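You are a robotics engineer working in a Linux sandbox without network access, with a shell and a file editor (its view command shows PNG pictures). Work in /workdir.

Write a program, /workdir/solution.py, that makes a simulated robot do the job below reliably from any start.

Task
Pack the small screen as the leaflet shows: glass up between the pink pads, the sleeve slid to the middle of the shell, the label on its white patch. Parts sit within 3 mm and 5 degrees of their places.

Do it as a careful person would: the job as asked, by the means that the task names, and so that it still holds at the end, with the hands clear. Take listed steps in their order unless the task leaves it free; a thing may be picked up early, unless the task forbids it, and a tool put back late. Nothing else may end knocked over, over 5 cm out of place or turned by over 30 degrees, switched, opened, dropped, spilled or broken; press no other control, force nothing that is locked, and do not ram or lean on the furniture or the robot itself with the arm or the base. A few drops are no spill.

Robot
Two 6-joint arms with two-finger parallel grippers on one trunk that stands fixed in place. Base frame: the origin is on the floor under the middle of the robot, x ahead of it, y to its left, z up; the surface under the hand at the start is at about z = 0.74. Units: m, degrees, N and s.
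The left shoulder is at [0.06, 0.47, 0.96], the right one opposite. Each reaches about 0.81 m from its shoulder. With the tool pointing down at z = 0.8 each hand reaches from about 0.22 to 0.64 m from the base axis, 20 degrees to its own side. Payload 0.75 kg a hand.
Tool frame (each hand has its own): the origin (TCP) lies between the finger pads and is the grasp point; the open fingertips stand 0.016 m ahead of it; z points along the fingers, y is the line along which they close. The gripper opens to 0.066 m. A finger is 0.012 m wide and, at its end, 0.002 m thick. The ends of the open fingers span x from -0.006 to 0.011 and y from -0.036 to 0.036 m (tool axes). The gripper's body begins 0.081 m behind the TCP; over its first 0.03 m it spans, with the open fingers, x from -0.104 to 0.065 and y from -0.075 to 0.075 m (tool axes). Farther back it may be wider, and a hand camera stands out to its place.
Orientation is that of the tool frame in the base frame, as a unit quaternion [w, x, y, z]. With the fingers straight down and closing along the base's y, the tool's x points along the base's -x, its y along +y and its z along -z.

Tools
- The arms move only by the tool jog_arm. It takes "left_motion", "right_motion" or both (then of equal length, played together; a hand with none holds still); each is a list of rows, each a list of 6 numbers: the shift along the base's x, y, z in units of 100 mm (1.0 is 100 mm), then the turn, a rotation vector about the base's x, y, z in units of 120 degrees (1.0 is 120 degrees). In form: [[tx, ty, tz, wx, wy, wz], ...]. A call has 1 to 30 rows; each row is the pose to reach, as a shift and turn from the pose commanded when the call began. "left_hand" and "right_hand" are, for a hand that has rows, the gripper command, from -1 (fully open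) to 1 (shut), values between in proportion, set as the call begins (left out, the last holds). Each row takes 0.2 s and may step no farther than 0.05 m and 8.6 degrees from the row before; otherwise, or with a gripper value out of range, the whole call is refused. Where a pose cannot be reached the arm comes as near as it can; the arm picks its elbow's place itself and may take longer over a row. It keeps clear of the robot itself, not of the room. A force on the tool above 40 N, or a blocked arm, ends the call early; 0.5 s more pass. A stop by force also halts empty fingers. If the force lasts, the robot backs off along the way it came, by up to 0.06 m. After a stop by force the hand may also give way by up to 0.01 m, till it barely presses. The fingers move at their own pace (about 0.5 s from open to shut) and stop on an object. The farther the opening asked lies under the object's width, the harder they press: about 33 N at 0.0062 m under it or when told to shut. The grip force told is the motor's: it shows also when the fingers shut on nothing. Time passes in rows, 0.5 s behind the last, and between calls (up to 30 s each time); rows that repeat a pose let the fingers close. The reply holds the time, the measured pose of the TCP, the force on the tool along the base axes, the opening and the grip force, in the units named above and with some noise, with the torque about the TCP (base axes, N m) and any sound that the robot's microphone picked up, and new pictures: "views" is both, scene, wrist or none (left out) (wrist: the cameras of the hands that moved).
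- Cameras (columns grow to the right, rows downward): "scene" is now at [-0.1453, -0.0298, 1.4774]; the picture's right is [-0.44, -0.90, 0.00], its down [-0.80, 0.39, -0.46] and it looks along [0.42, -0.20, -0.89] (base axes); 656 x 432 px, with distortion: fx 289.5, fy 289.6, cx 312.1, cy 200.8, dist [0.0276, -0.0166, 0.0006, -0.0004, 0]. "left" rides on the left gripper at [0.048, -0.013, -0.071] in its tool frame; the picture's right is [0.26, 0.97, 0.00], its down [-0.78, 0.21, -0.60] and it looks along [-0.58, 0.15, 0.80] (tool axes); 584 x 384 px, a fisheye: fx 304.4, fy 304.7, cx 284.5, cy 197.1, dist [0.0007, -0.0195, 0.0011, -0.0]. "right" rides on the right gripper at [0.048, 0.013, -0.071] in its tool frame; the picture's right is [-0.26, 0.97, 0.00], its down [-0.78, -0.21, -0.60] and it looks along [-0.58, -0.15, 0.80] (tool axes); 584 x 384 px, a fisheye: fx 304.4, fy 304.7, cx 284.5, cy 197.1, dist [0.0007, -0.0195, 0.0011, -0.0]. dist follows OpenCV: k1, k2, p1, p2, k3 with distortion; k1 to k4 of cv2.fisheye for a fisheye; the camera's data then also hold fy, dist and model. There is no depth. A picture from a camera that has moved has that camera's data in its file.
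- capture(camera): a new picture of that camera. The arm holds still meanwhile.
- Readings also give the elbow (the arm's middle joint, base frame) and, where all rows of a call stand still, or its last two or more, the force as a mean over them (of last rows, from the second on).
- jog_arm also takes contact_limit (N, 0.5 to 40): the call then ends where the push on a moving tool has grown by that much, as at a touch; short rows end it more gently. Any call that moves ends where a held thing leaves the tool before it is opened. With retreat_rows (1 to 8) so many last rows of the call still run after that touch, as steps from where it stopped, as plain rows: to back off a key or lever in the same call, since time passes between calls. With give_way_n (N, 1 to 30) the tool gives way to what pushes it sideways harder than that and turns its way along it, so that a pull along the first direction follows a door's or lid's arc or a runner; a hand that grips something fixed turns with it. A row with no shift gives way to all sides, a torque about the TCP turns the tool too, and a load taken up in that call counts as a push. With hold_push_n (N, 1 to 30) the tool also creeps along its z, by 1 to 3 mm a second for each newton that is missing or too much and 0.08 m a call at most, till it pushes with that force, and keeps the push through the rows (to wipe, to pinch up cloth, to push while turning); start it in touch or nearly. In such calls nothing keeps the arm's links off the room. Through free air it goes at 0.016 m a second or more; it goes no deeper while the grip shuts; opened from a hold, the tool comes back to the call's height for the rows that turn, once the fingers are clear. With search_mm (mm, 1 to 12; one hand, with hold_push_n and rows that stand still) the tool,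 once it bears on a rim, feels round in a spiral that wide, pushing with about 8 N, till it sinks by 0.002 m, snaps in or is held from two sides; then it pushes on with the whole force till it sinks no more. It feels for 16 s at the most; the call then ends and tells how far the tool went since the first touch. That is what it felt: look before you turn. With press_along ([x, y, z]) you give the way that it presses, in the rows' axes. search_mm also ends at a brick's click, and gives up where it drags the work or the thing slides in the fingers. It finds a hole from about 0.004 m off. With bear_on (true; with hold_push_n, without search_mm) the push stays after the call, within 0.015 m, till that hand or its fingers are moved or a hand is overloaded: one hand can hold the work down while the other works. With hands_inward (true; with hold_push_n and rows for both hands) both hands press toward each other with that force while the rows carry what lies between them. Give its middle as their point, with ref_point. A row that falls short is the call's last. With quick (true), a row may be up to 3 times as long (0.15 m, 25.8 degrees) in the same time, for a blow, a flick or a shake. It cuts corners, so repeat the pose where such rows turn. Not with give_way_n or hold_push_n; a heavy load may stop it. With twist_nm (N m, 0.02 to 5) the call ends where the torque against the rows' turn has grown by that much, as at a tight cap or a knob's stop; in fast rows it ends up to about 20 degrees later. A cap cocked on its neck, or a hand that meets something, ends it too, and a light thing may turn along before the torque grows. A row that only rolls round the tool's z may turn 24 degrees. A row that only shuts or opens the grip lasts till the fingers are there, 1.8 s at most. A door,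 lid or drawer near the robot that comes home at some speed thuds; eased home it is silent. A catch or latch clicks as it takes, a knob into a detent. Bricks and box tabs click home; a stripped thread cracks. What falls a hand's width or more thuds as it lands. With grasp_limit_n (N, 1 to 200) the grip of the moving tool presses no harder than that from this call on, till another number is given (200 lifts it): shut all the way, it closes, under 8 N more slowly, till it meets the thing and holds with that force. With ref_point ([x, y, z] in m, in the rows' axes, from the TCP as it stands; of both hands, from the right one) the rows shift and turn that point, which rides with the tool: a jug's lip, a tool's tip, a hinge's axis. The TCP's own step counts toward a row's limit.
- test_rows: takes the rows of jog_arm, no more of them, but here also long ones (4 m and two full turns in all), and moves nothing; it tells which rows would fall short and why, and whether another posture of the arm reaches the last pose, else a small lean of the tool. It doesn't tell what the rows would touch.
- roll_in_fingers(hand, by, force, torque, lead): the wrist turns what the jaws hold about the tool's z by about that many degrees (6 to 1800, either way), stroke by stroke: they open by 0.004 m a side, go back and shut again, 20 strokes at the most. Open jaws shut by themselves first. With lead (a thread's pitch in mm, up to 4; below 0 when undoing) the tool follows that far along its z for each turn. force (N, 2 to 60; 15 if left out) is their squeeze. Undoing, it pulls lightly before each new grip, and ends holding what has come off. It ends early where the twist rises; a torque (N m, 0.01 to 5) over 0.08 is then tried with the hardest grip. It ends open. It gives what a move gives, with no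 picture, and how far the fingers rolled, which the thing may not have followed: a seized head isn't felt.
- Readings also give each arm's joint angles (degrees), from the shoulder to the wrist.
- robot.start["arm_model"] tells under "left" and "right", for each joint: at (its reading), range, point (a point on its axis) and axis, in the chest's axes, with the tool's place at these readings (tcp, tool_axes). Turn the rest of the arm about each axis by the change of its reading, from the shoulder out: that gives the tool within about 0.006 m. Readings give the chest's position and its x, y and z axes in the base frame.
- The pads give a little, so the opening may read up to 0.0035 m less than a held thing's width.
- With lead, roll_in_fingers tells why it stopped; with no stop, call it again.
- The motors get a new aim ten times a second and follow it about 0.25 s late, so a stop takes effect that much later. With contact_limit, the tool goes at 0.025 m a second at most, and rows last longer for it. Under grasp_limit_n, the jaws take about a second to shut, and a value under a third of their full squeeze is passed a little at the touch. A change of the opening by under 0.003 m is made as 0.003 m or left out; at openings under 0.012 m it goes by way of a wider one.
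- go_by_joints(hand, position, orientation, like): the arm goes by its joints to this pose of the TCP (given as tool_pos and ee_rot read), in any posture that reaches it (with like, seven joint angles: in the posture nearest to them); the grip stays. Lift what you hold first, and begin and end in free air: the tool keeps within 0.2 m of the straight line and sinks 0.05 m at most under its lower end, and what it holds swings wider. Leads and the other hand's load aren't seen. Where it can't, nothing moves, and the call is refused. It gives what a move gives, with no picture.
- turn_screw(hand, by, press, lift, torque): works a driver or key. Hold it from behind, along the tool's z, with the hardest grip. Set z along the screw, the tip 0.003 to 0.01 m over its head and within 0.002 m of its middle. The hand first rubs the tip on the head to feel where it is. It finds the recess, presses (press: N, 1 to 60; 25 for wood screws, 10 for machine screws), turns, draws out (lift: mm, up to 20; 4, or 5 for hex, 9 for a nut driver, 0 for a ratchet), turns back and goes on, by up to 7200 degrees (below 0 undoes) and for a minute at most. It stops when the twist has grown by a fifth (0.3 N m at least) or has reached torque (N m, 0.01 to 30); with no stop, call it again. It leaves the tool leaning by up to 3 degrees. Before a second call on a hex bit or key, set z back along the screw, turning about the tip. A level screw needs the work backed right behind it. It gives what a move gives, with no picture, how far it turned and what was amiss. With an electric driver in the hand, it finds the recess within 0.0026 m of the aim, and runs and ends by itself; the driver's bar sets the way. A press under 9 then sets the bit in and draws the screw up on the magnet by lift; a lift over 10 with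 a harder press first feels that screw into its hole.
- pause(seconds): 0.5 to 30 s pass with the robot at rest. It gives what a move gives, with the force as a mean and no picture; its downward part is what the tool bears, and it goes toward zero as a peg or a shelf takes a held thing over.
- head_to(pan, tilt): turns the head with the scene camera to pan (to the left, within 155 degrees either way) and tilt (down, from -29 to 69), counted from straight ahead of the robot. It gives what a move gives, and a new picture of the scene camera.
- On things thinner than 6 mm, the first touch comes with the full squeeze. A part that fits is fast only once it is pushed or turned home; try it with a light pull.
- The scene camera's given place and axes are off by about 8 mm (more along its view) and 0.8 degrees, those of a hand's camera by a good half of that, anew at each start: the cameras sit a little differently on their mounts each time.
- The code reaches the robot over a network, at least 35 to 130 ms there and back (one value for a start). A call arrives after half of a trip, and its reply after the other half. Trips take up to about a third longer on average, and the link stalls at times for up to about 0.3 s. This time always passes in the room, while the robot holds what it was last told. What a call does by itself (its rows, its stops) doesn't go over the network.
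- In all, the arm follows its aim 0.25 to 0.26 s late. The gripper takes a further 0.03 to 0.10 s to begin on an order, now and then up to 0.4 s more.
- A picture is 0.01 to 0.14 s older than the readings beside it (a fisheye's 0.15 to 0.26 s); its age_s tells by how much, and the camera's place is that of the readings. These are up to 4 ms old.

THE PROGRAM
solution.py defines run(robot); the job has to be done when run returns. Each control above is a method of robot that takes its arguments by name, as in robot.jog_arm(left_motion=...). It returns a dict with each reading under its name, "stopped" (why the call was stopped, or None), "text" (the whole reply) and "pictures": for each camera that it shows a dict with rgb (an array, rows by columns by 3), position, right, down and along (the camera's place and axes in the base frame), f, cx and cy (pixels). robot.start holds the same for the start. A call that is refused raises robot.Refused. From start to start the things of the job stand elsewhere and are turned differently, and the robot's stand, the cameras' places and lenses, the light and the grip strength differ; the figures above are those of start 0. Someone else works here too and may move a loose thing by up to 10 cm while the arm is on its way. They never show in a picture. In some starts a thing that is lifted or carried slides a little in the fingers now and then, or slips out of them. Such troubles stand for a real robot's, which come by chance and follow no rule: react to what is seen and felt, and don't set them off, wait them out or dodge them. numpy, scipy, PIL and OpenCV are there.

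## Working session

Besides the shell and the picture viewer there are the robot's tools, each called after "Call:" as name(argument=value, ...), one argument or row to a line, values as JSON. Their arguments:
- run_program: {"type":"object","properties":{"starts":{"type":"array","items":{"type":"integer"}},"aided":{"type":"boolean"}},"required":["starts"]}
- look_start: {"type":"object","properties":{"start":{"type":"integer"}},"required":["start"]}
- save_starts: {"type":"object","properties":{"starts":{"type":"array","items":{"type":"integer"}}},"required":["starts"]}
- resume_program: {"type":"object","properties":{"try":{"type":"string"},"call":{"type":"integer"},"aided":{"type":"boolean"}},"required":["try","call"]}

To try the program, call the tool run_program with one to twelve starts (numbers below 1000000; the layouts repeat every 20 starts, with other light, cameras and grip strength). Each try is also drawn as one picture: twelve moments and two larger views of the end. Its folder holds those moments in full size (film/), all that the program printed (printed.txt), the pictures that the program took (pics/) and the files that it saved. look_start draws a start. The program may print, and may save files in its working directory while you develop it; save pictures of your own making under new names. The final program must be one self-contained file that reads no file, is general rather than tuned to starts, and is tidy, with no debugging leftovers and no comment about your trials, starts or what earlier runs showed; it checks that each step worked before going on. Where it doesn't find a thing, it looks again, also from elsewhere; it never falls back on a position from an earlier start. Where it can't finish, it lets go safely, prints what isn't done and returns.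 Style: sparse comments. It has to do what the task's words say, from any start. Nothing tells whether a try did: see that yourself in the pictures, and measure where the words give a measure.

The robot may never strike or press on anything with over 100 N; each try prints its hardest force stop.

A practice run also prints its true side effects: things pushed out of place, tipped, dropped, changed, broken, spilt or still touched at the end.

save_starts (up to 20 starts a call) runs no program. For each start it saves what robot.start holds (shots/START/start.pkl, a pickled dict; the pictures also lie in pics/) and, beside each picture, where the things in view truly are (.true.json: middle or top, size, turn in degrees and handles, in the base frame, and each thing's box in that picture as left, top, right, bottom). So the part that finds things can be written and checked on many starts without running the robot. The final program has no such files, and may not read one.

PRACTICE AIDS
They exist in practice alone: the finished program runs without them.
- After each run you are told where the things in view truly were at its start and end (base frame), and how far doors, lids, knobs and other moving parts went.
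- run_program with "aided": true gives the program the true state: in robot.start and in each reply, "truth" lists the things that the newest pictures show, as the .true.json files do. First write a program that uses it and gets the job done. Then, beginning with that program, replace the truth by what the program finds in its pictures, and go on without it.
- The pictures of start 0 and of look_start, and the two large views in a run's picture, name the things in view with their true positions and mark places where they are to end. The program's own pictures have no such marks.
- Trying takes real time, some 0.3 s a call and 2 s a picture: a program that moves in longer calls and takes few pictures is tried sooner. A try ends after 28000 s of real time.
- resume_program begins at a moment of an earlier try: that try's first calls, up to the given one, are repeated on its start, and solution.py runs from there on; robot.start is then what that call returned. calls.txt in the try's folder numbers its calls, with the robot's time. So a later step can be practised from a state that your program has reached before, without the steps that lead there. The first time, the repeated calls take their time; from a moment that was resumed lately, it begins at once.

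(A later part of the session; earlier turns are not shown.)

View /workdir/v/a.png

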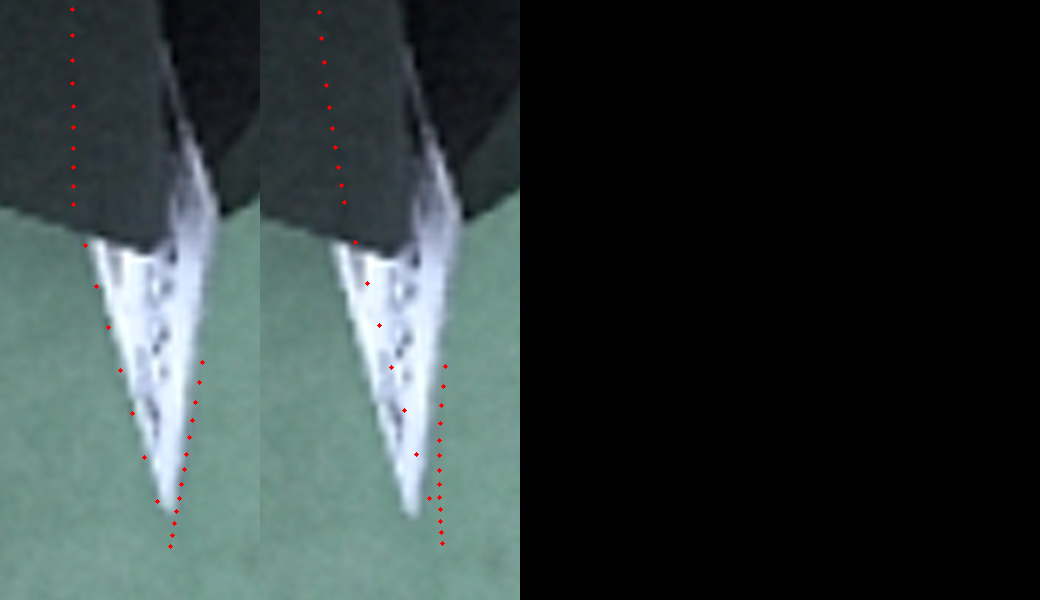

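```bash
cd /workdir; wc -l src/*.py; cat build.sh; ls dev; ls runs | tail -5
```

```text
  203 src/p1_geometry.py
  290 src/p2_vision.py
  214 src/p3_arm.py
  312 src/p4_world.py
  125 src/p5_task.py
  458 src/p6_job.py
 1602 total
#!/bin/bash
# build.sh [extra dev files...]
cd /workdir; cat src/p*.py "$@" > solution.py; python -m py_compile solution.py && wc -l solution.py
a1.py
base.py
c1.py
c2.py
c3.py
cal.py
d1.py
d2.py
d3.py
dr.py
f1.py
f2.py
fake.py
fingers.pkl
g1.py
h1.py
h27.py
hook.py
j2.py
j3.py
jl.py
k1.py
k2.py
k3.py
l1.py
lib.py
mont.py
n.sh
o1.pkl
o1.py
o2.pkl
o2.py
ov.py
p5_old.txt
plot.py
q1.py
r1.py
r2.py
r3.py
r4.py
r5.py
r6.py
replay.py
res.py
s1.py
sg.py
show.py
sub.py
t1.py
t9.py
vis0.py
vis1.py
x1.py
x2.py
x3.py
x4.py
x5.py
x6.py
xr.py
y1.py
y2.py
z1.py
z2.py
z3.py
031_start3
032_start10
032_start3
033_start10
034_start10
```

```bash
cd /workdir; cat src/p1_geometry.py src/p2_vision.py
```

```text
"""Packs the small screen: pad, screen and pad into the shell, the sleeve over it, the label on top.

Parts are located by fitting their outlines to the hand cameras' pictures. The same fits calibrate
the arms' joint offsets, and the fingers in view calibrate the cameras' mounts.
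"""
import collections
import functools
import itertools

import cv2
import numpy as np
from scipy.spatial import ConvexHull
from scipy.spatial.transform import Rotation

MM = 0.001
DEG = np.pi / 180
TABLE_Z = 0.74
inv = np.linalg.inv
norm = np.linalg.norm


class Trouble(Exception):
    """A step that cannot go on as planned."""


# ---------------------------------------------------------------- geometry

def shift(x=0.0, y=0.0, z=0.0):
    T = np.eye(4)
    T[:3, 3] = x, y, z
    return T


def turn(axis, degrees):
    c, s = np.cos(degrees * DEG), np.sin(degrees * DEG)
    i, j = {"x": (1, 2), "y": (2, 0), "z": (0, 1)}[axis]
    T = np.eye(4)
    T[i, i], T[i, j], T[j, i], T[j, j] = c, -s, s, c
    return T


HALF_TURN = turn("z", 180)


def flat(x, y, yaw, z=TABLE_Z):
    return shift(x, y, z) @ turn("z", yaw)


def yaw_of(T):
    return np.arctan2(T[1, 0], T[0, 0]) / DEG


def tilt_of(T):
    return np.arccos(np.clip(T[2, 2], -1, 1)) / DEG


def wrap(angle, period=360):
    return (angle + period / 2) % period - period / 2


def from_twist(x):
    T = shift(*x[:3])
    T[:3, :3] = cv2.Rodrigues(np.array(x[3:], float))[0]
    return T


def to_twist(T):
    return np.r_[T[:3, 3], Rotation.from_matrix(T[:3, :3]).as_rotvec()]


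def blend(A, B, f):
    return A @ from_twist(f * to_twist(inv(A) @ B))


def carry(T, points):
    return np.asarray(points) @ T[:3, :3].T + T[:3, 3]


def unit(v):
    return v / (norm(v, axis=-1, keepdims=True) + 1e-12)


def slopes(f, size, step=1e-6):
    """Value and Jacobian of f at zero."""
    value = f(np.zeros(size))
    return value, np.array([(f(step * d) - value) / step for d in np.eye(size)]).T


def box(x0, x1, y0, y1, z0, z1):
    return np.array(list(itertools.product((x0, x1), (y0, y1), (z0, z1))), float)


def rounded(half_x, half_y, radius, z0, z1):
    cut = radius * 0.6
    return np.vstack([box(-half_x, half_x, cut - half_y, half_y - cut, z0, z1),
                      box(cut - half_x, half_x - cut, -half_y, half_y, z0, z1)])


class Body:
    """Convex pieces (corners in mm, each with a colour) and points along their edges."""

    def __init__(self, pieces, gap=3):
        self.planes, points, tangents = [], [], []
        self.colours = np.array([colour for _, colour in pieces] + [GROUND])
        self.corners = np.vstack([corners for corners, _ in pieces]) * MM
        for corners, _ in pieces:
            hull = ConvexHull(corners)
            planes = np.unique(hull.equations.round(6), axis=0)
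            self.planes.append(planes * [1, 1, 1, MM])
            touch = np.abs(corners @ planes[:, :3].T + planes[:, 3]) < 0.01
            for i, j in itertools.combinations(hull.vertices, 2):
                edge = corners[j] - corners[i]
                if (touch[i] & touch[j]).sum() > 1 and norm(edge) > 4.5:
                    n = int(np.ceil(norm(edge) / gap))
                    points += [corners[i] + edge * (k + 0.5) / n for k in range(n)]
                    tangents += [unit(edge)] * n
        self.points, self.tangents = np.array(points) * MM, np.array(tangents)

    def cast(self, T, rays):
        """Depth and colour where the rays of a camera meet the body, which it sees at T."""
        eye, rays = inv(T)[:3, 3], rays @ T[:3, :3]
        depths = []
        for planes in self.planes:
            rate = rays @ planes[:, :3].T + 1e-12
            t = -(planes[:, :3] @ eye + planes[:, 3]) / rate
            enter, leave = np.where(rate < 0, t, 0).max(1), np.where(rate > 0, t, FAR).min(1)
            depths.append(np.where(enter < leave, enter, FAR + 1))
        depths = np.array(depths + [np.full(len(rays), FAR)])
        return depths.min(0), self.colours[depths.argmin(0)]

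    def distance(self, T, points):
        """A lower bound of the distance of the points from the body at T."""
        local = carry(inv(T), points)
        return np.min([(local @ p[:, :3].T + p[:, 3]).max(-1) for p in self.planes], axis=0)


# ---------------------------------------------------------------- the things, each with its origin under its middle

FAR = 9.0
GROUND, GREY, PINK, DARK, BLACK, NAVY, LINER, WHITE, FILLING = range(9)
FLOOR, PAD_H, SCREEN_H, SHELL_H, SLEEVE_H, RIB_H, BLOCK_H = np.array([2, 4, 3.6, 14, 17.2, 14, 45.2]) * MM
SHELL_HALF, SLEEVE_HALF, LABEL_HALF, LABEL_FREE = np.array([56.8, 48, 25, 36]) * MM


def shell_body(level):
    """The shell, filled up to a level."""
    pieces = [(box(-16.9, 16.9, -24.3, 24.3, 0, 1.7), GREY)]
    if level > FLOOR:
        pieces.append((box(-49.9, 49.9, -25.3, 25.3, 1.6, level / MM), FILLING))
    nose = np.vstack([box(49.8, 52.6, -28.13, 28.13, 0, 14), box(56.85, 56.85, -25.7, 25.7, 4, 11.7)[:4]])
    for end in (1, -1):
        pieces += [(nose * [end, 1, 1], GREY), (box(16.9, 49.8, -25.2, 25.2, 0, 1.7) * [end, 1, 1], GREY)]
        pieces += [(box(16.9, 49.8, 25.2, 28.13, 0, 14) * [end, side, 1], GREY) for side in (1, -1)]
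    return Body(pieces)


def pad_body(width):
    return Body([(box(-49, 49, -width / MM / 2, width / MM / 2, 2.2, 3), PINK)], gap=2)


def sleeve_body(width):
    scale = [1, width / MM / 59.7, 1]
    return Body([(box(-48, 48, -29.85, 29.85, 0, 17) * scale, DARK),
                 (box(-28.9, 28.9, -18.1, 18.1, 16, 17.02) * scale, WHITE)])


SHELL, SLEEVE = shell_body(FLOOR), sleeve_body(0.0597)
# The pads' and the screen's edges are rounded, so their outlines lie a little below their tops.
PAD = pad_body(0.049)
SCREEN = Body([(rounded(49, 24.4, 5, 2.3, 2.6), BLACK), (box(-37.25, 37.25, -24.42, 24.42, 2.28, 2.62), NAVY)], gap=2)
SQUEEZED = {PAD: pad_body, SLEEVE: sleeve_body}
REST = Body([(box(-65.2, 65.2, -145, 145, 0, 3.5), DARK)]
            + [(box(x - 3.5, x + 3.5, -139.5, 139.5, 3.5, 14), DARK) for x in (-27, 27)], gap=5)
BLOCK_PIECES = [(np.vstack([rounded(34.7, 34.7, 2.8, 1.6, 43), box(-32, 32, -32, 32, 0, 45)]), DARK),
                (box(-33, 32.8, -30, 30, 44, 45.1), LINER)]
BLOCK = Body(BLOCK_PIECES + [(box(-52, -2, -13, 13, 45.05, 45.3), WHITE)])
# The label's origin is where it is pinched.
LABEL = Body([(box(-14, 36, -13, 13, -0.1, 0.1), GREY)], gap=1.5)
LEAFLET = Body([(np.vstack([box(0, 200, -215, 215, 0, 1), box(135, 160, -215, 215, 268, 269)]), WHITE)], gap=50)
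TRUNK = Body([(box(-300, 165, -630, 630, 755, 835), DARK)]
             + [(box(-30, 135, y - 75, y + 75, 835, 915), DARK) for y in (-470, 470)], gap=500)

TIP = shift(3.5 * MM, 0, 15.7 * MM)
OPEN = 0.066


@functools.lru_cache(None)
def hand_body(opening):
    """The gripper about its fingertips, for an opening in mm."""
    tip = np.vstack([box(-2, 9, 0, 2, 16, 16)[::2], box(-24, 24, 0, 22, -42, -42)[::2]])
    pieces = [piece + [0, opening / 2, 0] for piece in (tip, box(-25, 30, 0, 26, -78, -36))]
    pieces += [piece * [1, -1, 1] for piece in pieces]
    pieces += [box(-23, 23, -76, 76, -102, -76), box(-36, 28, -32, 32, -225, -100),
               box(-110, -36, -25, 25, -132, -93), box(22, 65, -27, 27, -90, -62)]
    return Body([(piece - TIP[:3, 3] / MM, DARK) for piece in pieces], gap=14)


@functools.lru_cache(None)
def finger_shade(opening):
    """What the fingers may hide from their own camera."""
    tip = np.vstack([box(-3, 10, -0.7, 3, 17, 17)[::2], box(-27, 28, 0, 30, -50, -50)[::2], [[20, 23, -30]]])
    pieces = [piece + [0, opening / 2, 0] for piece in (tip, box(-20, 30, 0, 42, -80, -32))]
    return Body([(piece * [1, side, 1], DARK) for piece in pieces for side in (1, -1)], gap=100)


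# ---------------------------------------------------------------- pictures

# A view's fourth channel tells how green a pixel is, and is blind to the step from pink to grey.
LIGHT, MAGENTA, RED, BLUE, GREEN = np.array([[1 / 3, 1 / 3, 1 / 3, 0], [0.5, -1, 0.5, 0], [1, -1, 0, 0], [-1, 0, 1, 0],
                                             [0, 0, 0, 1]])
# For the colours inside and outside an edge: the channel that falls across it, and the least fall.
EDGES = {(GREY, GROUND): (-GREEN, 3.5), (PINK, GROUND): (RED, 12), (DARK, GROUND): (-LIGHT, 10),
         (BLACK, GROUND): (-LIGHT, 5), (NAVY, GROUND): (-LIGHT, 5), (NAVY, BLACK): (BLUE, 3.5),
         (WHITE, DARK): (LIGHT, 25), (LINER, DARK): (LIGHT, 25), (WHITE, GROUND): (LIGHT, 15), (WHITE, LINER): (BLUE, 9)}


def ramp(x, low, high):
    return np.clip((x - low) / (high - low), 0, 1)


class View:
    """A picture, its lens, and its camera's pose in the base frame."""

    def __init__(self, picture):
        rgb = cv2.GaussianBlur(np.asarray(picture["rgb"], np.float32), (0, 0), 0.7)
        green = np.maximum(-(rgb @ MAGENTA[:3]), 0) * 150 / (rgb.mean(-1) + 40)
        self.image = np.dstack([rgb, green]).astype(np.float32)
        self.focal = np.array([picture["f"], picture.get("fy", picture["f"])])
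        self.centre = np.array([picture["cx"], picture["cy"]])
        self.fisheye = picture.get("model") == "fisheye"
        self.angles = np.linspace(0, 1.5 if self.fisheye else 1.02, 1500)
        r = self.angles if self.fisheye else np.tan(self.angles)
        terms = list(picture.get("dist", []))[:4 if self.fisheye else 2]
        self.radii = r * (1 + sum(k * r ** (2 * i + 2) for i, k in enumerate(terms)))
        u, _, vt = np.linalg.svd(np.c_[picture["right"], picture["down"], picture["along"]])
        self.pose = shift(*picture["position"])
        self.pose[:3, :3] = u @ vt
        self.blockers = []
        self._colours = None

    def pixels(self, points):
        off_axis = np.arctan2(norm(points[..., :2], axis=-1), points[..., 2])
        radius = np.interp(off_axis, self.angles, self.radii, right=FAR)
        return unit(points[..., :2]) * radius[..., None] * self.focal + self.centre

    def rays(self, pixels):
        plane = (pixels - self.centre) / self.focal
        off_axis = np.interp(norm(plane, axis=-1), self.radii, self.angles)[..., None]
        return np.concatenate([unit(plane) * np.sin(off_axis), np.cos(off_axis)], -1)

    def within(self, pixels, margin=4):
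        height, width = self.image.shape[:2]
        inside = (pixels > margin).all(-1) & (pixels < [width - 1 - margin, height - 1 - margin]).all(-1)
        return inside & (norm(pixels - self.centre, axis=-1) < 285) if self.fisheye else inside

    def sample(self, pixels, image=None):
        u, v = np.moveaxis(pixels.astype(np.float32), -1, 0)
        return cv2.remap(self.image if image is None else image, u, v, cv2.INTER_LINEAR,
                         borderMode=cv2.BORDER_REPLICATE)

    def sees(self, points):
        """Which points (camera frame) lie in the picture with no known body before them."""
        seen = self.within(self.pixels(points))
        for body, T in self.blockers:
            seen[seen] = body.cast(T, unit(points[seen]))[0] > norm(points[seen], axis=-1) - MM
        return seen

    def colour(self, name):
        """How well each pixel fits a colour, judged against the green of the table."""
        if self._colours is None:
            logs = np.log(self.image + 8)
            green, lit = -(logs @ MAGENTA), self.image[..., 1] > 45
            level = np.percentile(cv2.blur(green, (7, 7))[lit], 96) if lit.any() else 0.2
            table = lit & (cv2.blur(green, (7, 7)) > 0.65 * level)
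            base = np.median(logs[table], 0) if table.any() else np.log([100, 125, 110, 30])
            logs = logs - base
            light, red = logs @ LIGHT, logs @ RED
            grey = logs @ MAGENTA / max(-(base @ MAGENTA), 0.1)
            yellow = -(logs @ BLUE)
            pink = ramp(red, 0.25, 0.42) * ramp(grey, 1.2, 1.7) * ramp(yellow, 0.9, 0.7) * ramp(light, -0.6, -0.4)
            table = ramp(grey, 0.6, 0.35) * ramp(light, -0.9, -0.6) * ramp(yellow, 0.3, 0.2)
            bright = ramp(light, 0.1, 0.3) * (1 - pink)
            self._colours = {
                "pink": pink, "table": table, "bright": bright,
                "dark": ramp(light, 0.1, -0.1) * (1 - table) * (1 - pink),
                "black": ramp(light, -0.65, -1.0),
                "navy": ramp(-yellow, 0.08, 0.2) * ramp(light, -0.2, -0.5),
                "grey": ramp(grey, 0.4, 0.65) * ramp(light, -0.35, -0.1) * (1 - pink)}
            self._colours = {k: v.astype(np.float32) for k, v in self._colours.items()}
        return self._colours[name]

    def flatten(self, T, xs, ys):
        """The brightness of a plane at T (camera frame), between limits in mm, at two pixels a millimetre."""
        grid = np.stack(np.meshgrid(np.arange(*xs, 0.5), np.arange(*ys, 0.5), [0], indexing="ij"), -1)[:, :, 0] * MM
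        light = (self.sample(self.pixels(carry(T, grid))) @ LIGHT).astype(np.float32)
        return cv2.GaussianBlur(light, (0, 0), 1.2) - cv2.GaussianBlur(light, (0, 0), 8)

    def share(self, name, points):
        """The share of the visible points (camera frame) that show a colour, and how many are visible."""
        points = points[self.sees(points)]
        if not len(points):
            return 0.0, 0
        return float(self.sample(self.pixels(points)[None], self.colour(name)).mean()), len(points)


def find_edges(view, pixels, normals, channels, least, reach):
    """Where the channels fall most along the normals, within reach pixels, and whether they fall enough."""
    steps = np.arange(-reach - 2, reach + 2.01, 0.5)
    across = pixels[:, None] + steps[:, None] * normals[:, None]
    along = (normals[:, ::-1] * [-1, 1])[:, None]
    profile = sum(view.sample(across + k * along) for k in (-1, 0, 1)) / 3
    change = profile[:, :-6] - profile[:, 6:]
    fall = np.einsum("nsc,nc->ns", change, channels)
    peak = (fall[:, 1:-1] >= fall[:, 2:]) & (fall[:, 1:-1] > fall[:, :-2])
    k = (fall[:, 1:-1] * peak * np.exp(-0.5 * (steps[4:-4] / reach) ** 2)).argmax(1)
    rows = np.arange(len(k))
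    found = peak[rows, k] & (fall[rows, k + 1] > least)
    # Hue is blurred in these pictures, so the exact place comes from the whole change of colour.
    steep = np.einsum("nsc,nc->ns", profile[:, :-2] - profile[:, 2:], change[rows, k + 1])
    k = k + 1 + steep[rows[:, None], k[:, None] + np.arange(1, 6)].argmax(1)
    before, at, after = steep[rows, k - 1], steep[rows, k], steep[rows, k + 1]
    offset = steps[k + 1] + np.clip(0.25 * (before - after) / np.minimum(before - 2 * at + after, -1e-6), -0.3, 0.3)
    return pixels + np.where(found, offset, 0)[:, None] * normals, found


def outline(view, body, T):
    """The body's visible colour edges: points, pixels, outward normals, channels and least falls."""
    seen = carry(T, body.points)
    pixels, depth = view.pixels(seen), norm(seen, axis=1)
    normals = unit(view.pixels(carry(T, body.points + 0.1 * MM * body.tangents)) - pixels)[:, ::-1] * [-1, 1]
    keep = view.within(pixels) & (body.cast(T, unit(seen))[0] > depth - MM)
    points, pixels, normals, depth = body.points[keep], pixels[keep], normals[keep], depth[keep]
    far_a, a, b, far_b = (body.cast(T, view.rays(pixels + k * normals))[1] for k in (-1.5, -0.15, 0.15, 1.5))
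    pairs = list(zip(np.maximum(a, b), np.minimum(a, b)))
    keep = (far_a == a) & (far_b == b) & np.array([pair in EDGES for pair in pairs], bool)
    for other, there in view.blockers:
        for k in (-3, 3):
            behind = other.cast(there, view.rays(pixels + k * normals))[0]
            keep &= behind > np.where(np.maximum(a, b) == GREY, FAR - 1, depth - MM)
    normals = np.where((a < b)[:, None], -normals, normals)
    rules = [EDGES[pair] for pair, kept in zip(pairs, keep) if kept]
    return (points[keep], pixels[keep], normals[keep],
            np.array([r[0] for r in rules]).reshape(-1, 4), np.array([r[1] for r in rules]))


def slide_search(view, body, T, reach, swing):
    """The pose near T, slid and turned in its own plane, whose outline has most edges under it."""
    points, _, normals, channels, least = outline(view, body, T)
    if len(points) < 12:
        return T
    pixel = norm(T[:3, 3]) / view.focal[0]
    step = max(2.5 * pixel, reach / 16)
    grid = np.mgrid[-reach:reach + step / 2:step, -reach:reach + step / 2:step, 0:1].reshape(3, -1).T
    side = normals * max(2.5, step / pixel)
    best, best_score = T, -np.inf
    for yaw in np.arange(-swing, swing + 1, 3):
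        pixels = view.pixels(carry(T, carry(turn("z", yaw), points) + grid[:, None]))
        fall = ((view.sample(pixels - side) - view.sample(pixels + side)) * channels).sum(-1) / least
        score = (np.clip(fall, -0.5, 2) * view.within(pixels)).sum(1)
        if score.max() > best_score:
            best, best_score = T @ shift(*grid[score.argmax()]) @ turn("z", yaw), score.max()
    return best


class Fit:
    """A body's pose in a camera's frame, fitted to the edges near a guess with the given covariance."""

    def __init__(self, view, body, guess, spread, reaches=(7, 5, 3, 2, 2)):
        self.T, self.good, self.quality, self.count = guess, False, 0.0, 0
        prior = inv(spread)
        for reach in reaches:
            points, pixels, normals, channels, least = outline(view, body, self.T)
            if len(points) < 12:
                return
            edges, found = find_edges(view, pixels, normals, channels, least, reach)
            for _ in range(3):
                miss, J = slopes(lambda x: ((view.pixels(carry(self.T @ from_twist(x), points)) - edges)
                                            * normals).sum(1), 6)
                weight = found / ((0.25 * reach) ** 2 + miss ** 2)
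                self.information = J.T @ (J * weight[:, None])
                pull = J.T @ (weight * miss)
                off = to_twist(inv(guess) @ self.T)
                self.T = self.T @ from_twist(-np.linalg.solve(self.information + prior, pull + prior @ off))
            close = np.maximum(1, 0.45 * MM * view.focal[0] / norm(carry(self.T, points), axis=1))
            self.pixels, self.hits = pixels, found & (np.abs(miss) < close)
            self.quality, self.count = self.hits.mean(), len(points)
        self.good = self.quality > 0.65 and self.count > 30
        # The step that the edges alone would still ask for, free of the prior's pull.
        self.rest = -np.linalg.solve(self.information + 0.01 * prior, pull)


def spread_of(x, y, z, tilt, yaw):
    return np.diag(np.array([x * MM, y * MM, z * MM, tilt * DEG, tilt * DEG, yaw * DEG]) ** 2)


# A look is a height and zones: colours, weight, outer and inner rectangle (x0, x1, y0, y1 in mm).
def centred(half_x, half_y):
    return -half_x, half_x, -half_y, half_y


LOOKS = {
    "pad": (0.012, [(("pink",), 1, centred(46, 22), None), (("pink",), -0.8, centred(62, 38), centred(53, 29))]),
    "screen": (0.012, [(("black", "navy"), 1, centred(46, 22), None),
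                       (("black", "navy"), -0.8, centred(60, 36), centred(53, 29)),
                       (("pink", "table"), -0.6, centred(46, 22), None)]),
    "shell": (0.008, [(("grey",), 1, centred(52, 23), None), (("table",), 0.7, centred(75, 47), centred(65, 37))]),
    "loaded": (0.010, [(("grey", "pink", "black", "navy"), 0.6, centred(52, 23), None),
                       (("grey",), 0.5, centred(56, 28), centred(50, 25)),
                       (("table",), 0.7, centred(75, 47), centred(65, 37))]),
    "sleeve": (SLEEVE_H, [(("bright",), 0.8, centred(26, 15), None), (("dark",), 1, centred(46, 28), centred(33, 21)),
                          (("table",), 0.4, centred(72, 54), centred(62, 44))]),
    "block": (BLOCK_H, [(("bright",), 1, centred(29, 29), None), (("bright",), 0.3, (-50, -36, -10, 10), None),
                        (("bright",), -0.8, centred(48, 48), centred(37, 37)),
                        (("dark",), 0.15, centred(48, 48), centred(35, 35))]),
    "rest": (0.008, [(("dark", "pink"), 1, centred(60, 140), None),
                     (("table",), 0.6, centred(90, 170), centred(74, 154))]),
    "leaflet": (0.0, [(("grey",), 1, (8, 90, -200, 200), None), (("table",), 1, (-40, -10, -200, 200), None),
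                      (("table",), 0.5, (0, 40, -290, 290), (-10, 50, -240, 240))]),
}


def candidates(view, look, area, count=1, yaws=range(0, 180, 6), cell=2.5 * MM):
    """The best places for a look in the picture, seen from above: (score, x, y, yaw)."""
    height, zones = LOOKS[look]
    half = int(max(np.hypot(*np.abs(z[2]).reshape(2, 2).max(1)) for z in zones) * MM / cell) + 1
    xs = np.arange(area[0] - half * cell, area[1] + half * cell, cell)
    ys = np.arange(area[2] - half * cell, area[3] + half * cell, cell)
    ground = np.stack(np.meshgrid(xs, ys, [TABLE_Z + height], indexing="ij"), -1)[:, :, 0]
    seen = carry(inv(view.pose), ground)
    pixels, known = view.pixels(seen), view.sees(seen) & (norm(seen, axis=-1) < (0.45 if view.fisheye else 2))
    maps = [(2 * view.sample(pixels, np.max([view.colour(c) for c in z[0]], 0)) - 1) * known for z in zones]
    kernel = np.stack(np.mgrid[-half:half + 1, -half:half + 1], -1) * cell / MM
    scores = []
    for yaw in yaws:
        x, y = np.moveaxis(kernel @ turn("z", yaw)[:2, :2], -1, 0)
        total = 0
        for (_, weight, *rectangles), image in zip(zones, maps):
            outer, inner = (np.zeros(x.shape, bool) if r is None else (x > r[0]) & (x < r[1]) & (y > r[2]) & (y < r[3])
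                            for r in rectangles)
            mask = (outer & ~inner).astype(np.float32)
            total = total + cv2.matchTemplate(image.astype(np.float32), mask, cv2.TM_CCORR) * weight / mask.sum()
        scores.append(total / sum(abs(z[1]) for z in zones))
    best, best_yaw = np.max(scores, 0), np.argmax(scores, 0)
    xs, ys, found = xs[half:-half], ys[half:-half], []
    for _ in range(count):
        i, j = np.unravel_index(best.argmax(), best.shape)
        found.append((float(best[i, j]), xs[i], ys[j], yaws[best_yaw[i, j]]))
        best[np.hypot(xs[:, None] - xs[i], ys - ys[j]) < 0.04] = -1
    return found


# Straight outline edges of a finger (mm, y from its gripping face): tip, far side, back.
FINGER_EDGES = (((6.2, 0, 16.03), (0.6, 0, 15.61), 6, 1), ((-2.83, 0.41, 11.38), (-21.85, 5.72, -40.96), 25, 1),
                ((9.12, 3.15, 12.97), (16.37, 19.0, -23.24), 25, -1))


def fit_mount(shots, nominal):
    """The camera's pose in the tool frame, from its views of the fingers: [(view, opening)]."""
    points = np.vstack([np.linspace(a, b, n) for a, b, n, _ in FINGER_EDGES]) * MM
    tangents = np.vstack([[unit(np.subtract(b, a))] * n for a, b, n, _ in FINGER_EDGES]) * 0.1 * MM
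    outward = np.concatenate([[side * sign] * n for side in (1, -1) for _, _, n, sign in FINGER_EDGES])

    def edges_of(view, width, mount, offset=0):
        one = points + offset + [0, width / 2, 0]
        return view.pixels(carry(inv(mount), np.vstack([one, one * [1, -1, 1]])))

    def normals_of(view, width, mount):
        ahead = edges_of(view, width, mount, tangents) - edges_of(view, width, mount)
        return unit(ahead)[:, ::-1] * [-1, 1] * outward[:, None]

    def contrast(mount):
        view, width = shots[0]
        pixels = edges_of(view, width, mount)[None]
        return np.minimum((view.sample(pixels + side) - view.sample(pixels - side)) @ LIGHT, 30).sum()

    side = 4 * normals_of(*shots[0], nominal)
    grid = np.mgrid[-10:11:2, -10:11:2, -18:19:3].reshape(3, -1).T * MM
    mount = max((nominal @ shift(*d) for d in grid), key=contrast)
    prior = inv(spread_of(3, 3, 6.5, 0.3, 0.3))
    for reach in (10, 6, 4, 2, 2):
        marks = []
        for view, width in shots:
            pixels, normals = edges_of(view, width, mount), normals_of(view, width, mount)
            edges, found = find_edges(view, pixels, normals, np.tile(-LIGHT, (len(pixels), 1)), 16, reach)
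            marks.append((edges, normals, found & view.within(pixels)))
        found = np.concatenate([m[2] for m in marks])
        for _ in range(3):
            miss, J = slopes(lambda x: np.concatenate([((edges_of(*shot, mount @ from_twist(x)) - m[0]) * m[1]).sum(1)
                                                       for shot, m in zip(shots, marks)]), 6)
            weight = found / ((0.2 * reach) ** 2 + miss ** 2)
            pull = J.T @ (weight * miss) + prior @ to_twist(inv(nominal) @ mount)
            mount = mount @ from_twist(-np.linalg.solve(J.T @ (J * weight[:, None]) + prior, pull))
    return mount, (found & (np.abs(miss) < 0.7)).mean()
```

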